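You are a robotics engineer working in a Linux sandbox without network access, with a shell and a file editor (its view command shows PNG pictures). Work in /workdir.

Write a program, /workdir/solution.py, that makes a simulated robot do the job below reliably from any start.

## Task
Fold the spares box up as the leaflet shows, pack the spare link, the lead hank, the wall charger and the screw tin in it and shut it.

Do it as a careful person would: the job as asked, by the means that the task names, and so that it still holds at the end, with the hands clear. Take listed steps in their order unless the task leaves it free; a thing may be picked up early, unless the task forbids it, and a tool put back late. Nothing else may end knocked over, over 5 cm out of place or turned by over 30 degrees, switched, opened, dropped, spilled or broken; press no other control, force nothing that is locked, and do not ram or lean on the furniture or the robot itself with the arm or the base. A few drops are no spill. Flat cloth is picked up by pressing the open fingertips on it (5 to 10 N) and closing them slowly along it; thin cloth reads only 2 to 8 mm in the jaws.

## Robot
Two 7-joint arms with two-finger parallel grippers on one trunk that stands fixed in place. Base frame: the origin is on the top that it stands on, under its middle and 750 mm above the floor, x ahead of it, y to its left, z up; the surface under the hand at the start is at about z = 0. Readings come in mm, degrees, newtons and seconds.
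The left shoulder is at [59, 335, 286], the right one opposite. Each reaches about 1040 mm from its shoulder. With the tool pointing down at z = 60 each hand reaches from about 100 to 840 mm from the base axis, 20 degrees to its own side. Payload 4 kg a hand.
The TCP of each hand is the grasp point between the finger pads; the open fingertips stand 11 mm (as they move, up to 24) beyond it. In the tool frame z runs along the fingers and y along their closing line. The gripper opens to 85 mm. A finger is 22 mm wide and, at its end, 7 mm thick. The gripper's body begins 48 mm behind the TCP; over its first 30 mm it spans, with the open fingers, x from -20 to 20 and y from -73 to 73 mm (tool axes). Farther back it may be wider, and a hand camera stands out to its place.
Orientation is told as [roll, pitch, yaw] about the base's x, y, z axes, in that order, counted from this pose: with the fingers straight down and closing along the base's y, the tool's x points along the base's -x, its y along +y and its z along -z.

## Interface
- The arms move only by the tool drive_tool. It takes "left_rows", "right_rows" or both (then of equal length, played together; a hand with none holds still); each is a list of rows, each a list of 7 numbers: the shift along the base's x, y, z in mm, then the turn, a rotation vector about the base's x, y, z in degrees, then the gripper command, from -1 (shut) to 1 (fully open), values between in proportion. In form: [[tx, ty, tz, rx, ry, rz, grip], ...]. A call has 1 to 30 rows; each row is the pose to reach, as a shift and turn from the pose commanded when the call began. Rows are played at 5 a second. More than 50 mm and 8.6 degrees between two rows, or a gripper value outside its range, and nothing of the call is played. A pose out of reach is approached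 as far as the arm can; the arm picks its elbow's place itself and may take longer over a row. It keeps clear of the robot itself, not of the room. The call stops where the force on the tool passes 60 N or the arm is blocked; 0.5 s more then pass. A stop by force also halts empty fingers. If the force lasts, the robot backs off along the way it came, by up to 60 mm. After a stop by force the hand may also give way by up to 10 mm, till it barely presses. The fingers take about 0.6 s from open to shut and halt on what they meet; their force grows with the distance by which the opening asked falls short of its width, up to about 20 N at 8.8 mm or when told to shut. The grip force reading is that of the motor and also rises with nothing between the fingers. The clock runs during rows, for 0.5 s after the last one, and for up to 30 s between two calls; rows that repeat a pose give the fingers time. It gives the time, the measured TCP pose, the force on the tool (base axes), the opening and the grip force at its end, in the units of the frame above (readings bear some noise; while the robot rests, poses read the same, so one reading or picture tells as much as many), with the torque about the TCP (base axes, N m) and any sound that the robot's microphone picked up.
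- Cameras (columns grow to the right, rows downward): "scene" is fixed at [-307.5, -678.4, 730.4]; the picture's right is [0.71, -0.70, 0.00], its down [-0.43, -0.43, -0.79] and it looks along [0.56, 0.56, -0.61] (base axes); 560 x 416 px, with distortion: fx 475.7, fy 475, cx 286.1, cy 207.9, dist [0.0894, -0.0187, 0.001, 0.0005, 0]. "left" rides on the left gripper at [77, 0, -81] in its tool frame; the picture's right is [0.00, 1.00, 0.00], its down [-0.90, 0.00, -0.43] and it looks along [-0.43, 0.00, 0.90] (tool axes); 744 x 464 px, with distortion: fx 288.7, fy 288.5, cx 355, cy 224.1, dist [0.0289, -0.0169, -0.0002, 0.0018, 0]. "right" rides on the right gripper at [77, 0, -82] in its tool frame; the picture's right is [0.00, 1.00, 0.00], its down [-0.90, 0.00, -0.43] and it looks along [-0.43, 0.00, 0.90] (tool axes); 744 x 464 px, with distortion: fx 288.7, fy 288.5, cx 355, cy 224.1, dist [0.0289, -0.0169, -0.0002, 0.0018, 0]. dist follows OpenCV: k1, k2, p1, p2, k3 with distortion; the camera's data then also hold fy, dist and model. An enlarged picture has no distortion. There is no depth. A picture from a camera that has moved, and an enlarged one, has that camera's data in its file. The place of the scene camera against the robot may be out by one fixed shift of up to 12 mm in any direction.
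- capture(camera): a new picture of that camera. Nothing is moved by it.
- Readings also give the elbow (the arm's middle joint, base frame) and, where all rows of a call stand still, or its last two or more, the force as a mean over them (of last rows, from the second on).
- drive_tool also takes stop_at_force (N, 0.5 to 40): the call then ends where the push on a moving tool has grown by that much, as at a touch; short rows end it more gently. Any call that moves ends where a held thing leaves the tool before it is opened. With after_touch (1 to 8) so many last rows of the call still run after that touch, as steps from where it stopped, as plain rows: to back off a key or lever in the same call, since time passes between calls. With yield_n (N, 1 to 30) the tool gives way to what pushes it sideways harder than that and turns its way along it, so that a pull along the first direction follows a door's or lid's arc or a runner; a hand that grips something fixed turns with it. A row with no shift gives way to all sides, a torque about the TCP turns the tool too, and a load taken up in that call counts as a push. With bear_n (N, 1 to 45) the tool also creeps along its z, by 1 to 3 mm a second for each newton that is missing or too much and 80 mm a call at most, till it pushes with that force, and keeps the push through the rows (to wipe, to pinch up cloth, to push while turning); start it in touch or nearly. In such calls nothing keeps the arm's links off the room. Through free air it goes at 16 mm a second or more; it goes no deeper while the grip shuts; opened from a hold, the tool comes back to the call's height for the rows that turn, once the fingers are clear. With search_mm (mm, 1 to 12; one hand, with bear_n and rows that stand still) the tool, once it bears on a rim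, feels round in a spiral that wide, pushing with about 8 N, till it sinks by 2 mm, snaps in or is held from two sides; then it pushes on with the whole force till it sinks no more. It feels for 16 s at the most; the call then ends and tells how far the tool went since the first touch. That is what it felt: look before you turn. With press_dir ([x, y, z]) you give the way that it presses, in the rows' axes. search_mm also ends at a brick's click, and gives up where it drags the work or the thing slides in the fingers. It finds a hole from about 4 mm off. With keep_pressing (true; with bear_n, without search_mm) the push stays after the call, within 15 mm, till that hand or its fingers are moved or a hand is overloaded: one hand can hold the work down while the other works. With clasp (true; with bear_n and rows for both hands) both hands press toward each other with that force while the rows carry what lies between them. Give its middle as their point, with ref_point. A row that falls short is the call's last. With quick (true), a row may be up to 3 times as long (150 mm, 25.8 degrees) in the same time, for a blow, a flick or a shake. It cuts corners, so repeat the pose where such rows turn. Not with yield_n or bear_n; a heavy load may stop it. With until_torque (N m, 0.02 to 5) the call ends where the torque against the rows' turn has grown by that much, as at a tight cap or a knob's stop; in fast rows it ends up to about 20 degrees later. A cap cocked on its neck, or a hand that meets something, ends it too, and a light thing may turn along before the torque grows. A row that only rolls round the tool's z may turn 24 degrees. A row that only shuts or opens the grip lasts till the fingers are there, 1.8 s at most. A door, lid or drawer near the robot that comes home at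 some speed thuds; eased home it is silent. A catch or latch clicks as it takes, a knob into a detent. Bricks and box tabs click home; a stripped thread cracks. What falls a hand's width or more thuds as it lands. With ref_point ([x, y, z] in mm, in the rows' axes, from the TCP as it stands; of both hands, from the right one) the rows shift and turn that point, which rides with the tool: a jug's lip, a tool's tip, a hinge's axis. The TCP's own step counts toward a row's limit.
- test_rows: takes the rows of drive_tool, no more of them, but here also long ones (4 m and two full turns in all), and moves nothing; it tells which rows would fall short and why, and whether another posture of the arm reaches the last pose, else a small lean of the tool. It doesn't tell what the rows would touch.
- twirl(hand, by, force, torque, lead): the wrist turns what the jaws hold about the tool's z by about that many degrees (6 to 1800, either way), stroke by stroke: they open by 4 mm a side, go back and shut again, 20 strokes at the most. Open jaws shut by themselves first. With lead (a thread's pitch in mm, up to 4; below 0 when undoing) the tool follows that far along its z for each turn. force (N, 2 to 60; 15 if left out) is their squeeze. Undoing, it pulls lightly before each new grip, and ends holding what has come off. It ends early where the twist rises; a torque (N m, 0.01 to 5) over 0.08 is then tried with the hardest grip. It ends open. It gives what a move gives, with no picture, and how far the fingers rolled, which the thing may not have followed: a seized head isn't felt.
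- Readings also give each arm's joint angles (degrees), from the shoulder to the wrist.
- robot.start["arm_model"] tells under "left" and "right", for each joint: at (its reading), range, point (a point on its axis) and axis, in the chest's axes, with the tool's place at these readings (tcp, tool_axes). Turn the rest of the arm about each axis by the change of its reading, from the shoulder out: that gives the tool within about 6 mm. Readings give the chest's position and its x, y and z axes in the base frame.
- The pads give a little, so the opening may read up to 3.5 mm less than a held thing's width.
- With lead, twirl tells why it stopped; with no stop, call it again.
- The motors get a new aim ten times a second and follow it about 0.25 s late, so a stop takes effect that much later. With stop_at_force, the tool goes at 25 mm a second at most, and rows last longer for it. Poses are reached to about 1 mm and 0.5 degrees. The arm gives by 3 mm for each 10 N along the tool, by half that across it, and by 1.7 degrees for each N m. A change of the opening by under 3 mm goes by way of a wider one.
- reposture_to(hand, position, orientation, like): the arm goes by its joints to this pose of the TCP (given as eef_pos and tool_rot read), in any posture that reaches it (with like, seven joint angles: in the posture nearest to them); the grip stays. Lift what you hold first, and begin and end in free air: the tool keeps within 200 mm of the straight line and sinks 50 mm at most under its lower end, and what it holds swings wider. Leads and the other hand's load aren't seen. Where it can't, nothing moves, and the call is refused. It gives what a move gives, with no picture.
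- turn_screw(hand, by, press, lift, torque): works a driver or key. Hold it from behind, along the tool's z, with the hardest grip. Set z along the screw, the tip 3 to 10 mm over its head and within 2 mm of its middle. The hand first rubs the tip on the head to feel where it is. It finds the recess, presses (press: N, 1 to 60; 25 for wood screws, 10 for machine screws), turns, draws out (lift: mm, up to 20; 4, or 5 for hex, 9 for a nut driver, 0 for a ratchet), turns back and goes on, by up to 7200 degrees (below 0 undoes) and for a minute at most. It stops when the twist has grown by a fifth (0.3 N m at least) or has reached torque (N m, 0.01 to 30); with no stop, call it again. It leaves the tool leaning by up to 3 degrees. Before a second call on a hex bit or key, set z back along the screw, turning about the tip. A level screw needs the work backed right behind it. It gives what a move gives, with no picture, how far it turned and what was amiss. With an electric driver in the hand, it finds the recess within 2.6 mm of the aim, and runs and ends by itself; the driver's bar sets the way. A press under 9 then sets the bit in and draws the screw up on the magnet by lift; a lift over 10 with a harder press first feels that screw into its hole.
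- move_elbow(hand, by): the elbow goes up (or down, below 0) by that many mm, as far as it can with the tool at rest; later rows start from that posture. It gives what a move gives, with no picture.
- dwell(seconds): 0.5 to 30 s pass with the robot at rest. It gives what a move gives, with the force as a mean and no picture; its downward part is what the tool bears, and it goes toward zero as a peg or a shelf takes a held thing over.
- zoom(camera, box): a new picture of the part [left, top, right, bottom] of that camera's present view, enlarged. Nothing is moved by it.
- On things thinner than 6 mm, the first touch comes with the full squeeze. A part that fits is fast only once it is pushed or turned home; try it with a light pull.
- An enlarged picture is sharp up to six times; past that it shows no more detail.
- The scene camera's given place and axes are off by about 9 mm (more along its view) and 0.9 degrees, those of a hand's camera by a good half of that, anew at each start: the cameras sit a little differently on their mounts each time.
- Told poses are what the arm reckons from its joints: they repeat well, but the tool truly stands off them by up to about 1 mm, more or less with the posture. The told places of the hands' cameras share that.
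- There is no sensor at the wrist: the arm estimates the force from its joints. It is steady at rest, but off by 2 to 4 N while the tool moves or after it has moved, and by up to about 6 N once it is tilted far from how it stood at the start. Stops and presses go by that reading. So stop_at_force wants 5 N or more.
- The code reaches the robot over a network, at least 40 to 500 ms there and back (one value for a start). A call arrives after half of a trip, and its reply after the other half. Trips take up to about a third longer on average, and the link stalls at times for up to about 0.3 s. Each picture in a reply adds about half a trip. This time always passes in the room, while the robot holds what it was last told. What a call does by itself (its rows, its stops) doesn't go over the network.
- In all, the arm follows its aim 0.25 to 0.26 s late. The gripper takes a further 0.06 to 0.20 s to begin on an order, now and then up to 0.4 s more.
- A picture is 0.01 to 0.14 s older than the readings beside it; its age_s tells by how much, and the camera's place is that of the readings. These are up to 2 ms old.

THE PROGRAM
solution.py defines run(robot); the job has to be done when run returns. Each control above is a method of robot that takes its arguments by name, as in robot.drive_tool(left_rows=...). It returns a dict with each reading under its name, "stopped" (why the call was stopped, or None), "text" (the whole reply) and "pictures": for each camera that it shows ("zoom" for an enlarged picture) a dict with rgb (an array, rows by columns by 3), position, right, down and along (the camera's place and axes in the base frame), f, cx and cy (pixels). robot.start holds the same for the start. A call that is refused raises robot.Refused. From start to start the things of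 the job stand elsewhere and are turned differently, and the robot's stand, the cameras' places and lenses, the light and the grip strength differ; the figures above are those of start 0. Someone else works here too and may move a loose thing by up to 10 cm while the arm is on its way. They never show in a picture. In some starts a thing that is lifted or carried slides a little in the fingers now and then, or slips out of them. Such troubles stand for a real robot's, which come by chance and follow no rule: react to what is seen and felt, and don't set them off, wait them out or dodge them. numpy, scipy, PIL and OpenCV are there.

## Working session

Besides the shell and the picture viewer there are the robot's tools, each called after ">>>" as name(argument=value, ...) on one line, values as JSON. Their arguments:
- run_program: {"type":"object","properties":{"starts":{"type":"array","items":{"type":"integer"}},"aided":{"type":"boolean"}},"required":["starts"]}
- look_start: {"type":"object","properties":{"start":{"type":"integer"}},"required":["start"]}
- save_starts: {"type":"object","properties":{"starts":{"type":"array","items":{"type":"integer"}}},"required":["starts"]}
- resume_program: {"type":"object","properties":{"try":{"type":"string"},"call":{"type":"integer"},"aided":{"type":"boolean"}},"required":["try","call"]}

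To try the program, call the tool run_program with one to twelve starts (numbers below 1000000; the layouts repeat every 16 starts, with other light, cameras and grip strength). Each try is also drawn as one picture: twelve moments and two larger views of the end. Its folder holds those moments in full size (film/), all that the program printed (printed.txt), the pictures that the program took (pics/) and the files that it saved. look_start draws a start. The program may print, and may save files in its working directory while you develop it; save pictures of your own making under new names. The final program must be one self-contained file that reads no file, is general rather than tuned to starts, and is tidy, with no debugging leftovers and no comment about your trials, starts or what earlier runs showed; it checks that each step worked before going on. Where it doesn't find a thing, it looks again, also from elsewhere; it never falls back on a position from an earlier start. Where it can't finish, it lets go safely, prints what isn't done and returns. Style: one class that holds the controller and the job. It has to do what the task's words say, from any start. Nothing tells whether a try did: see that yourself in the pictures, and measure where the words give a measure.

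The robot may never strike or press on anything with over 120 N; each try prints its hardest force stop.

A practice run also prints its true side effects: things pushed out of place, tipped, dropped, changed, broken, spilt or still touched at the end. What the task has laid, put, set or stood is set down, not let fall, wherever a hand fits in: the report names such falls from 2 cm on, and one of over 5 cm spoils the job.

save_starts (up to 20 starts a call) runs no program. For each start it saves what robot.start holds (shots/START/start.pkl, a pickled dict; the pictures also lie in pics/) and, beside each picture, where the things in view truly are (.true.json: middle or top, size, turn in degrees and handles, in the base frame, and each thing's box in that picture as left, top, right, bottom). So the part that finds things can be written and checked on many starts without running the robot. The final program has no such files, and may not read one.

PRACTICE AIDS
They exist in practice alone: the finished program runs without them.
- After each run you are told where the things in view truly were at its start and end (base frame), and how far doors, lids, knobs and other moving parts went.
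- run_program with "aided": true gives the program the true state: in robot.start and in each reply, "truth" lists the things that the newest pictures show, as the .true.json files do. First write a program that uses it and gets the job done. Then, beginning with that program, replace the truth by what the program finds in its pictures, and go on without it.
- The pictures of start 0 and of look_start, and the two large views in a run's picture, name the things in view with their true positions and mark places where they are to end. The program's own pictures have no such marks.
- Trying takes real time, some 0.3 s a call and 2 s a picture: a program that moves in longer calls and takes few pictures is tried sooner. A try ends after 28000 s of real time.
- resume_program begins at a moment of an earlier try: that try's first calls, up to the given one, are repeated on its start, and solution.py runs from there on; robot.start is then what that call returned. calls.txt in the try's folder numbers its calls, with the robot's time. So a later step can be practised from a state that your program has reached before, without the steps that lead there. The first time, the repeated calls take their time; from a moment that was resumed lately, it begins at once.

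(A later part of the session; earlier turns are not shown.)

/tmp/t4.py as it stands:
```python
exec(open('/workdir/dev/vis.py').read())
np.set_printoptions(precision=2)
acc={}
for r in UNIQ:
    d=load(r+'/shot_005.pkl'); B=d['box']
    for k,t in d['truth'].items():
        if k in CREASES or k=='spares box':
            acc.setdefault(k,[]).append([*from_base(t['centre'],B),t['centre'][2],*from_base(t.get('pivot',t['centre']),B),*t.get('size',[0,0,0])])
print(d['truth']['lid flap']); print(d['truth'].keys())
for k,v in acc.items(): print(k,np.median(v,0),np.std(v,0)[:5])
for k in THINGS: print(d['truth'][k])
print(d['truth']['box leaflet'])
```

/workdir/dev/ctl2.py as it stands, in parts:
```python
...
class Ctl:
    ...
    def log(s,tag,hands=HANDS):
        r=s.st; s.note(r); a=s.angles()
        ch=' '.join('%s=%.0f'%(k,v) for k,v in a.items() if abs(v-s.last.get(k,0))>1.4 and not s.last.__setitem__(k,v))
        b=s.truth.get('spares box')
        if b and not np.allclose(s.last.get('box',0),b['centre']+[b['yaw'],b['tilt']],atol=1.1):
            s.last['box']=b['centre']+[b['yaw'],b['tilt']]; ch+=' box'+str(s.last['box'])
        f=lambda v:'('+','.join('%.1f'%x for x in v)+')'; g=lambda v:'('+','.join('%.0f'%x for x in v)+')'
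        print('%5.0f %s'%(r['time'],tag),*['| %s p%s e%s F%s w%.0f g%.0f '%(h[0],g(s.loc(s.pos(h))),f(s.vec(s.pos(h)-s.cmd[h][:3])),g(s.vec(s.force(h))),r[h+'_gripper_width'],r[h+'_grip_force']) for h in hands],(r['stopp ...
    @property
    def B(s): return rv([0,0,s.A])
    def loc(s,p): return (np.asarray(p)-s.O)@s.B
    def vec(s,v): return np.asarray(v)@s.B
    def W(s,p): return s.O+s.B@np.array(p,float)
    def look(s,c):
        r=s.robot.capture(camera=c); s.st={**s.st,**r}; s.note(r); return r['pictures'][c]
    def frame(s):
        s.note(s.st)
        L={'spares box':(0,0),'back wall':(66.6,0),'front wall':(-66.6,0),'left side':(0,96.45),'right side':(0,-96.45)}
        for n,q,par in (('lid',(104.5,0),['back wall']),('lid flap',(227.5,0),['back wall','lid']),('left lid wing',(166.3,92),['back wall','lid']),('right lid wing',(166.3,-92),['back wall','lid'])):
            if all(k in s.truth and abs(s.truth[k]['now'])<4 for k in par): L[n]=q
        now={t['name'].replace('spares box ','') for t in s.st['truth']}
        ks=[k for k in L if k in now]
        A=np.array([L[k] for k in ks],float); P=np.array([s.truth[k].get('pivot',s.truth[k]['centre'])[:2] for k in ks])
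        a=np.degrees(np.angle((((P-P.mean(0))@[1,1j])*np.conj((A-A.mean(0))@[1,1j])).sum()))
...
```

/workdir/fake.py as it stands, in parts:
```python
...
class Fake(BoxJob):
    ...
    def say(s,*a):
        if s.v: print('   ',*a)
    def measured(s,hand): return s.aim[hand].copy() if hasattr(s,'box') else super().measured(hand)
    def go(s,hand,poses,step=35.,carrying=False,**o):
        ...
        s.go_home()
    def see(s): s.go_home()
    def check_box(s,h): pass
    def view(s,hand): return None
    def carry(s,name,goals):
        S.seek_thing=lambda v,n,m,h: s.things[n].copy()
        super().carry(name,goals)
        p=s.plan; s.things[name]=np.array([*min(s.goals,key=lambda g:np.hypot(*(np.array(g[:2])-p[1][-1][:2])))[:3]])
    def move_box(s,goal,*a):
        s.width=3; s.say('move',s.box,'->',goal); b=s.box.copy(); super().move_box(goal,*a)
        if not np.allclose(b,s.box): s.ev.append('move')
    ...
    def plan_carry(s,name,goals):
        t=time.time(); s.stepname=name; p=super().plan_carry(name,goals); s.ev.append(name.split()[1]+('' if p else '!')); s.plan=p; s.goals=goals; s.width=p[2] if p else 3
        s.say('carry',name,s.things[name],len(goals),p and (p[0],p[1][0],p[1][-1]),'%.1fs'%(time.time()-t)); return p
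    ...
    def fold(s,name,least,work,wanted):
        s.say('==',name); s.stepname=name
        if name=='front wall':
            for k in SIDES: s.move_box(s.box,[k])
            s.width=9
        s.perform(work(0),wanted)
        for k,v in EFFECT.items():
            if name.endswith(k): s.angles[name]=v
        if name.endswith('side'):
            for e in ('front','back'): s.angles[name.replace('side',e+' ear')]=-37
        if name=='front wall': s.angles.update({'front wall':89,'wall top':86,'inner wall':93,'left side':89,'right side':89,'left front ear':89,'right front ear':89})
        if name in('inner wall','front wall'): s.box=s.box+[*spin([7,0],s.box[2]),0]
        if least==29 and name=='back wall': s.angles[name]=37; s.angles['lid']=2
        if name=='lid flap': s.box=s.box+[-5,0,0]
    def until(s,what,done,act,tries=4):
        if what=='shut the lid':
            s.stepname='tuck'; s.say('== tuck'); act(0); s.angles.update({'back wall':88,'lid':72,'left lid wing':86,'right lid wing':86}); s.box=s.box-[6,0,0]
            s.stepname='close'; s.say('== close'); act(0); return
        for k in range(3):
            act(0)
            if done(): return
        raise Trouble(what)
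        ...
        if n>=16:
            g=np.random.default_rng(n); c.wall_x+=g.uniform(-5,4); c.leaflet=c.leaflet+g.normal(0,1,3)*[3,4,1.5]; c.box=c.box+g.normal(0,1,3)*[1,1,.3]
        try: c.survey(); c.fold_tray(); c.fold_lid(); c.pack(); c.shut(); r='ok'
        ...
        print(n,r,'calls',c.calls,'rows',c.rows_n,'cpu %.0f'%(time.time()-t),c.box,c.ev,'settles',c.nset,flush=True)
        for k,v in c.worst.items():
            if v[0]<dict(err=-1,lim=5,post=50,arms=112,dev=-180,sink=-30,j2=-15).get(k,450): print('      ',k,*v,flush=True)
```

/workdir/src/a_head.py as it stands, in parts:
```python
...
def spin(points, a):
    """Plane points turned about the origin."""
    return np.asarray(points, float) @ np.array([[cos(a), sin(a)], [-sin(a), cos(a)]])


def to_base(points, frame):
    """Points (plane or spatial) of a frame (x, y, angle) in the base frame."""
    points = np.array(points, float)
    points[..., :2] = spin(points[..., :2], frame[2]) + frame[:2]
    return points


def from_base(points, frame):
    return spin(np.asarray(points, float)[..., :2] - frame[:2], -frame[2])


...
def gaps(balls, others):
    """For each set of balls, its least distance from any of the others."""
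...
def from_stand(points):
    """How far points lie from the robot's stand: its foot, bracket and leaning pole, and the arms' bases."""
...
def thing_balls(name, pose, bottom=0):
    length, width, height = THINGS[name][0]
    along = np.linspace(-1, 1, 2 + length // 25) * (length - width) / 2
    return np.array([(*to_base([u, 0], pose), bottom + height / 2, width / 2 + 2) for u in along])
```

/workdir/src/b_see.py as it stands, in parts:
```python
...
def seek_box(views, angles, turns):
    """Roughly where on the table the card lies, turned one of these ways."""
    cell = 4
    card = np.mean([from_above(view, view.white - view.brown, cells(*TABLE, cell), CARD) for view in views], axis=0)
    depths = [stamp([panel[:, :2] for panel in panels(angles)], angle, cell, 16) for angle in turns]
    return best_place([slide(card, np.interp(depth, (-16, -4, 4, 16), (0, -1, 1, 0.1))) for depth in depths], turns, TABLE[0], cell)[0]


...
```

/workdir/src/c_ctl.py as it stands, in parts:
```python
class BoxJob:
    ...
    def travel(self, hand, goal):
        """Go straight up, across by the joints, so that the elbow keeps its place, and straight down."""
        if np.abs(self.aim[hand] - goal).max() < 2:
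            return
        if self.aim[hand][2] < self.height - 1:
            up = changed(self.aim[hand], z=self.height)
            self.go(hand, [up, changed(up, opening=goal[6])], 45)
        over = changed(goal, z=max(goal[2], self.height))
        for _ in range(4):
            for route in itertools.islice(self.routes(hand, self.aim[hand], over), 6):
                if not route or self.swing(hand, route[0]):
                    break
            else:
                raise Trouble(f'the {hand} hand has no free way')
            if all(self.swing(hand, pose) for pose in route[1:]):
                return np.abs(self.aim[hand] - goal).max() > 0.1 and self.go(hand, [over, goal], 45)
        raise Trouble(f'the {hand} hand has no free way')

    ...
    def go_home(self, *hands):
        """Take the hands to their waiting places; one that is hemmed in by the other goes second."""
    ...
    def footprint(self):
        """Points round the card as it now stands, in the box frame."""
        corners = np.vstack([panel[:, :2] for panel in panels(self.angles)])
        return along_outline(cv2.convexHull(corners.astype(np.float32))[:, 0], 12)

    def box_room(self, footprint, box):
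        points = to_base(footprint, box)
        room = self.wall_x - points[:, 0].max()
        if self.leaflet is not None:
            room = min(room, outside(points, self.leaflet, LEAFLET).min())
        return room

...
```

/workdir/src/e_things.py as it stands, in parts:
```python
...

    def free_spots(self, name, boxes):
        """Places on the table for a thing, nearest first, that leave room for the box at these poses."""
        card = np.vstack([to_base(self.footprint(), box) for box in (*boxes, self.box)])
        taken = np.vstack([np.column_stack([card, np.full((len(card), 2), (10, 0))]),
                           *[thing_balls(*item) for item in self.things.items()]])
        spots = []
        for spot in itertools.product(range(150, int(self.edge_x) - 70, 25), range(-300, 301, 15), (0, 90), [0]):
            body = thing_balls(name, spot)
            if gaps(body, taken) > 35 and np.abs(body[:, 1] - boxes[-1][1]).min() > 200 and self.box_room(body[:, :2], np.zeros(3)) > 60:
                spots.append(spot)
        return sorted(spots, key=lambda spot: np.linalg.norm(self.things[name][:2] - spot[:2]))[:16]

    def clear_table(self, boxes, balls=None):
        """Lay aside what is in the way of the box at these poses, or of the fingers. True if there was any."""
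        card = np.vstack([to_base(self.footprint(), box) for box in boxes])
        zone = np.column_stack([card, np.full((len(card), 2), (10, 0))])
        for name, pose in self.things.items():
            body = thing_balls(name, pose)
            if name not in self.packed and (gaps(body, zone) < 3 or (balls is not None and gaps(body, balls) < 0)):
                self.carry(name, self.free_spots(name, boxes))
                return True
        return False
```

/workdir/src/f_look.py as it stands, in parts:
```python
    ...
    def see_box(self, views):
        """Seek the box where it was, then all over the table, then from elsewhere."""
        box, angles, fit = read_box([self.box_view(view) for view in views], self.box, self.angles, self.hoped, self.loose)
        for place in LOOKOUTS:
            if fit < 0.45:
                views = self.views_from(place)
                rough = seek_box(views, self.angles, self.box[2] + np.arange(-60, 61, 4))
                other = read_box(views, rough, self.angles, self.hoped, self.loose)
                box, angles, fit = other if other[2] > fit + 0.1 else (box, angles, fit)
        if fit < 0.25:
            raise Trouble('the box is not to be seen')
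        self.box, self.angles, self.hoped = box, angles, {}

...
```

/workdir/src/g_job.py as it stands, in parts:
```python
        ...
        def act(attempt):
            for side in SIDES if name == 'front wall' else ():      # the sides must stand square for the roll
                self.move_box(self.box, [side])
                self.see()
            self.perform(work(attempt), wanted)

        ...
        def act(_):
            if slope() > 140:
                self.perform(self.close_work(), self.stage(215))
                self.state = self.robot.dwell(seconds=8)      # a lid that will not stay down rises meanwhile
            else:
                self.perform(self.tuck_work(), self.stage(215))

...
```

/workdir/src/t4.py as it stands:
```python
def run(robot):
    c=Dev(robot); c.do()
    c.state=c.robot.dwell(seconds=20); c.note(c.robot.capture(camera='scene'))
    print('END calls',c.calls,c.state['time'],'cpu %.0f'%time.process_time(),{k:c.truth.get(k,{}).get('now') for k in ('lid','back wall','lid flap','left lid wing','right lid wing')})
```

```bash
cd /workdir; python3 - <<'EOF'
p='fake.py'; s=open(p).read()
s=s.replace("    def see(s): s.go_home()\n","""    jolt=None
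    def see(s): s.go_home()
    def nudge(s):
        g=s.jolt
        if g is None or g.random()>.25: return
        for _ in range(200):
            b=s.box+[*spin([g.uniform(40,100),0],g.uniform(0,360)),g.uniform(-20,20)]
            fp=s.footprint(); P=to_base(fp,b); Z=np.column_stack([P,np.full((len(P),2),(10,0))])
            if s.box_room(fp,b)>2 and from_stand(np.column_stack([P,np.full(len(P),2)])).min()>2 and P[:,0].min()>-120 and all(gaps(thing_balls(n,q),Z)>2 for n,q in s.things.items() if n not in s.packed) and b[0]<s.edge_x-60:
                s.say('NUDGE',s.box,b); s.ev.append('J'+str(b.round().astype(int))); s.box=b; return
""")
s=s.replace("s.say('==',name); s.stepname=name\n","s.say('==',name); s.stepname=name; s.nudge()\n")
s=s.replace("s.stepname='tuck'; s.say('== tuck');","s.stepname='tuck'; s.say('== tuck'); s.nudge();").replace("s.say('== close');","s.say('== close'); s.nudge();")
s=s.replace("        for k in range(3):\n            act(0)","        s.nudge()\n        for k in range(3):\n            act(0)")
s=s.replace("c.box=c.box+g.normal(0,1,3)*[1,1,.3]","c.box=c.box+g.normal(0,1,3)*[1,1,.3]; c.jolt=g if 'j' in sys.argv else None")
s=s.replace("        for k,v in c.worst.items():","        for k,v in c.worst.items() if 'w' in sys.argv else ():")
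s=s.replace("s.things[name]=np.array([*min(s.goals","s.things[name]=np.array([*min(s.goals")
s=s.replace("    def move_box(s,goal,*a):","""    @property
    def box(s): return s._box
    @box.setter
    def box(s,b):
        old=getattr(s,'_box',None); s._box=b
        if old is not None and b is not None:
            for n in s.packed: s.things[n]=np.array([*to_base(from_base(s.things[n],old),b),s.things[n][2]+b[2]-old[2]])
    def move_box(s,goal,*a):""")
s=s.replace("hasattr(s,'box')","hasattr(s,'_box')")
open(p,'w').write(s)
EOF
timeout 570 python3 fake.py j $(seq 16 2 46) > /tmp/c1.txt 2>&1 & timeout 570 python3 fake.py j $(seq 17 2 47) > /tmp/c2.txt 2>&1; wait; cat /tmp/c1.txt /tmp/c2.txt | tr -d "'" | cut -c1-330
```

```text
16 ok calls 359 rows 1263 cpu 42 [199.  35.   0.] [J[212  41  -1], hank, J[139 104 -18], link, move, move, link, hank, charger, tin, J[172  84  -2], move] settles 102
18 ok calls 362 rows 1339 cpu 38 [160.8 -32.8   3. ] [drag, move, charger, J[188  69 182], move, move, link, J[117 -15 -15], hank, J[160  -9 -30], charger, tin, move, J[161 -33   3]] settles 101
20 ok calls 373 rows 1298 cpu 39 [199.  35.   0.] [move, J[206 -11   5], move, move, J[192  59 -10], move, link, hank, charger, tin, J[157 120   1], J[226 175  -1], move, move] settles 109
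22 ok calls 383 rows 1348 cpu 42 [199.  35.   0.] [J[ 94 -56  18], hank, move, J[223 -11   9], move, move, J[184 105  -3], J[179  56 -17], link, hank, J[250 100  -4], charger, tin, move, J[250  56  -4], move, J[188 110   4], move] settles 110
24 ok calls 393 rows 1368 cpu 39 [199.  35.   0.] [move, J[225 126 -10], hank, move, move, J[185 110 -17], move, J[148  10 -19], move, J[168 104   7], link, hank, charger, tin, J[197  75  21], move] settles 119
26 ok calls 360 rows 1330 cpu 45 [209.  35.   0.] [J[196 -17 183], J[155 -53 173], move, tin, J[219 -19 187], move, link, hank, charger, tin, J[176  24  -2], move] settles 102
28 ok calls 393 rows 1394 cpu 42 [209.  35.   0.] [hank, move, J[228  78  10], hank, move, move, link, hank, J[230  92 -16], charger, J[154  86 -20], tin, move, move] settles 115
30 ok calls 373 rows 1398 cpu 45 [209.  35.   0.] [J[156 -39 163], charger, move, tin, move, link, hank, charger, tin, move] settles 104
32 ok calls 352 rows 1226 cpu 37 [199.  35.   0.] [move, move, move, J[174 -19 -18], link, hank, charger, tin, move] settles 101
34 ok calls 343 rows 1252 cpu 33 [240.3  30.1  -3.2] [drag, move, charger, J[186  65 197], J[169   7 177], move, J[167  97   0], link, J[233  70  -5], hank, charger, tin, J[246  30  -3]] settles 95
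36 ok calls 365 rows 1274 cpu 35 [199.  35.   0.] [J[202 -63   5], move, J[208 -31  -7], move, move, J[186 -72  16], link, J[225 -24  -2], hank, charger, tin, move, move] settles 108
38 ok calls 369 rows 1278 cpu 38 [199.  35.   0.] [J[223  15  14], hank, move, move, J[133  13  -6], J[144  53 -23], link, J[155 103 -11], hank, charger, tin, J[221 116   1], move, move] settles 107
40 TROUBLE no hand can carry the lead hank at lead hank calls 86 rows 313 cpu 17 [213.4 131.4  -2.9] [move, J[213 131  -3], hank!, hank!] settles 30
42 ok calls 375 rows 1401 cpu 50 [209.  35.   0.] [drag, charger, drag, tin, drag, move, J[176  84 197], move, J[202 -10 190], move, J[181  97 -12], J[131  22  -4], link, hank, charger, tin, J[108 -19  -5], move] settles 104
17 ok calls 391 rows 1319 cpu 41 [159.4  58.2  11.8] [J[218  88  -2], move, move, J[190  41  -1], move, move, J[230 103 -11], move, J[210  85  -8], link, hank, charger, tin, move, move, J[159  58  12]] settles 122
19 ok calls 355 rows 1319 cpu 41 [209.  35.   0.] [charger, move, move, link, hank, J[127 -10  -2], charger, tin, move] settles 98
21 ok calls 364 rows 1274 cpu 42 [199.  35.   0.] [J[205 -41   1], hank, move, J[228  91 -13], move, J[235  90  -1], move, link, hank, charger, tin, move] settles 104
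23 ok calls 348 rows 1284 cpu 41 [199.  35.   0.] [J[200 -55   3], drag, move, J[223 -22 -14], J[196  14  -4], move, J[205  28 -17], move, link, hank, charger, J[117 -34   0], tin, J[153 -77  12], move] settles 96
25 ok calls 374 rows 1329 cpu 40 [199.  35.   0.] [J[114  27 -19], hank, move, move, move, move, J[152  -6   0], J[158  41   0], link, hank, charger, tin, move] settles 106
27 ok calls 343 rows 1250 cpu 36 [199.  35.   0.] [J[201  -5   3], J[227 -39  -8], J[209  27  -5], J[224 -30   8], move, J[217 -35  14], move, J[212 -14  19], move, J[150   5  12], J[110 -34  -6], link, hank, J[204 -29  10], charger, tin, J[144  -8  -8], move] settles 91
29 ok calls 339 rows 1243 cpu 34 [199.  35.   0.] [J[211   3   2], J[207 -87   4], move, J[205 -45  -5], move, J[142 -45   3], link, J[211 -53   5], hank, J[142 -66  13], charger, tin, move] settles 92
31 ok calls 349 rows 1305 cpu 36 [209.  35.   0.] [J[ 39 -39   2], drag, move, J[202 -27   7], move, J[216   4  18], move, link, hank, charger, J[166  95   0], tin, J[253 135  16], move] settles 98
33 ok calls 373 rows 1253 cpu 39 [199.   37.4   0. ] [move, J[201  46   5], move, J[190  95   4], move, J[130  61   2], move, J[185  26  20], link, hank, charger, tin, move] settles 116
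35 ok calls 361 rows 1369 cpu 37 [127.4  34.8   7.9] [charger, move, J[181   3 182], J[151  46 169], J[188  -7 162], move, J[115  81  -1], link, hank, charger, tin, J[197  97  -9], move, J[127  35   8]] settles 100
37 TROUBLE the box does not come to rest where it can be worked on at wall charger calls 48 rows 121 cpu 9 [222.   35.    4.8] [J[ 72 -67  15], drag, link, drag, hank, drag, charger, drag, move] settles 15
39 ok calls 357 rows 1269 cpu 38 [199.  35.   0.] [J[101  -3  -3], drag, move, J[194 -19   3], J[219 -59   1], tin, J[190 -23  -5], move, move, J[212 -47  15], J[181  -7  14], link, hank, J[126  -3  -4], charger, tin, move] settles 99
41 ok calls 366 rows 1300 cpu 36 [209.  35.   0.] [hank, move, move, J[230 -24  15], move, link, hank, charger, tin, move] settles 104
43 ok calls 338 rows 1211 cpu 34 [199.  35.   0.] [move, move, J[174  42  18], link, J[173  -5   3], hank, charger, tin, J[109 -28 -12], move] settles 93
45 ok calls 383 rows 1341 cpu 36 [219.5 101.6 -15. ] [link, hank, move, move, move, link, J[187  65   8], hank, J[115 104   3], charger, J[147 137  14], tin, J[123  58  15], move, J[219 102 -15]] settles 112
```

```bash
cd /workdir; python3 - <<'EOF'
p='src/e_things.py'; s=open(p).read()
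old=s[s.index("    def clear_table"):]
new='''    def clear_table(self, boxes, balls=None):
        """Lay aside what the box would meet at these poses, or the fingers. True if there was any."""
        now, then = (self.card_zone(poses) for poses in ([self.box], boxes))
        for name, pose in self.things.items():
            body = thing_balls(name, pose)
            in_the_way = gaps(body, then) < min(3, gaps(body, now) - 1) or (balls is not None and gaps(body, balls) < 0)
            if in_the_way and name not in self.packed and self.plan_carry(name, spots := self.free_spots(name, boxes)):
                self.carry(name, spots)
                return True
        return False
'''
s=s.replace(old,new)
s=s.replace('''        card = np.vstack([to_base(self.footprint(), box) for box in (*boxes, self.box)])
        taken = np.vstack([np.column_stack([card, np.full((len(card), 2), (10, 0))]),
                           *[thing_balls(*item) for item in self.things.items()]])
''','''        taken = np.vstack([self.card_zone([*boxes, self.box]), *[thing_balls(*item) for item in self.things.items()]])
''')
s=s.replace('''    def free_spots(self''','''    def card_zone(self, boxes):
        """Balls along the outline of the card at these poses, as high as the things' middles."""
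        points = np.vstack([to_base(self.footprint(), box) for box in boxes])
        return np.column_stack([points, np.full((len(points), 2), (10, 0))])

    def free_spots(self''')
open(p,'w').write(s)
p='src/f_look.py'; s=open(p).read()
s=s.replace("rough = seek_box(views, self.angles, self.box[2] + np.arange(-60, 61, 4))","rough = seek_box(views, self.angles, self.box[2] + np.arange(-180, 180, 4))")
open(p,'w').write(s)
p='src/c_ctl.py'; s=open(p).read()
s=s.replace("        for _ in range(4):\n            cast = abs","        for _ in range(7):\n            cast = abs")
open(p,'w').write(s)
EOF
./mk2.sh t4.py; timeout 570 python3 fake.py j 37 40 > /tmp/c1.txt 2>&1 & timeout 570 python3 fake.py j 28 42 > /tmp/c2.txt 2>&1; wait; cat /tmp/c1.txt /tmp/c2.txt | tr -d "'" | cut -c1-330; grep -E "While trying.*(lost|slipped|missed|met some|no longer|moved)" runs/0[6-7]*_start*/log.txt | sed 's/runs.//; s/.log.txt:While trying to//' | uniq -c
```

```text
37 ok calls 417 rows 1428 cpu 49 [199.  35.   0.] [J[ 72 -67  15], drag, link, link, drag, hank, hank, drag, charger, charger, drag, move, J[229  85  -6], hank, hank, link, link, move, J[223  91   7], move, link, hank, charger, J[219  96  -2], tin, move, J[253  57  16], move] settles 117
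40 ok calls 381 rows 1295 cpu 37 [199.  35.   0.] [move, J[213 131  -3], hank!, move, move, J[228 -16  -4], J[172   5   0], move, link, hank, charger, tin, J[87 99 16], move, move] settles 118
28 ok calls 379 rows 1357 cpu 34 [209.  35.   0.] [hank, hank, move, J[228  78  10], move, move, link, hank, J[230  92 -16], charger, J[154  86 -20], tin, move, move] settles 110
42 ok calls 375 rows 1401 cpu 58 [209.  35.   0.] [drag, charger, charger, drag, tin, tin, drag, move, J[176  84 197], move, J[202 -10 190], move, J[181  97 -12], J[131  22  -4], link, hank, charger, tin, J[108 -19  -5], move] settles 104
      4 063_start3 fold the left side: the box has moved.
      1 065_start6 pack the wall charger: the hand has missed the wall charger.
      1 066_start14 pack the wall charger: the hand has missed the wall charger.
      1 066_start3 pack the screw tin: the hand has missed the screw tin.
      1 066_start4 pack the wall charger: the hand has missed the wall charger.
      1 067_start14 fold the left side: a finger has met something beside the wall charger.
      1 074_start18 pack the spare link: the hand has lost what it held.
      1 074_start28 pack the screw tin: the hand has missed the screw tin.
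      3 074_start30 fold the left side: the hand has lost what it held.
      1 076_start32 pack the wall charger: the hand has missed the wall charger.
      1 076_start35 pack the wall charger: the hand has missed the wall charger.
      1 076_start42 fold the left side: the hand has lost what it held.
      1 076_start42 pack the spare link: the hand has missed the spare link.
```

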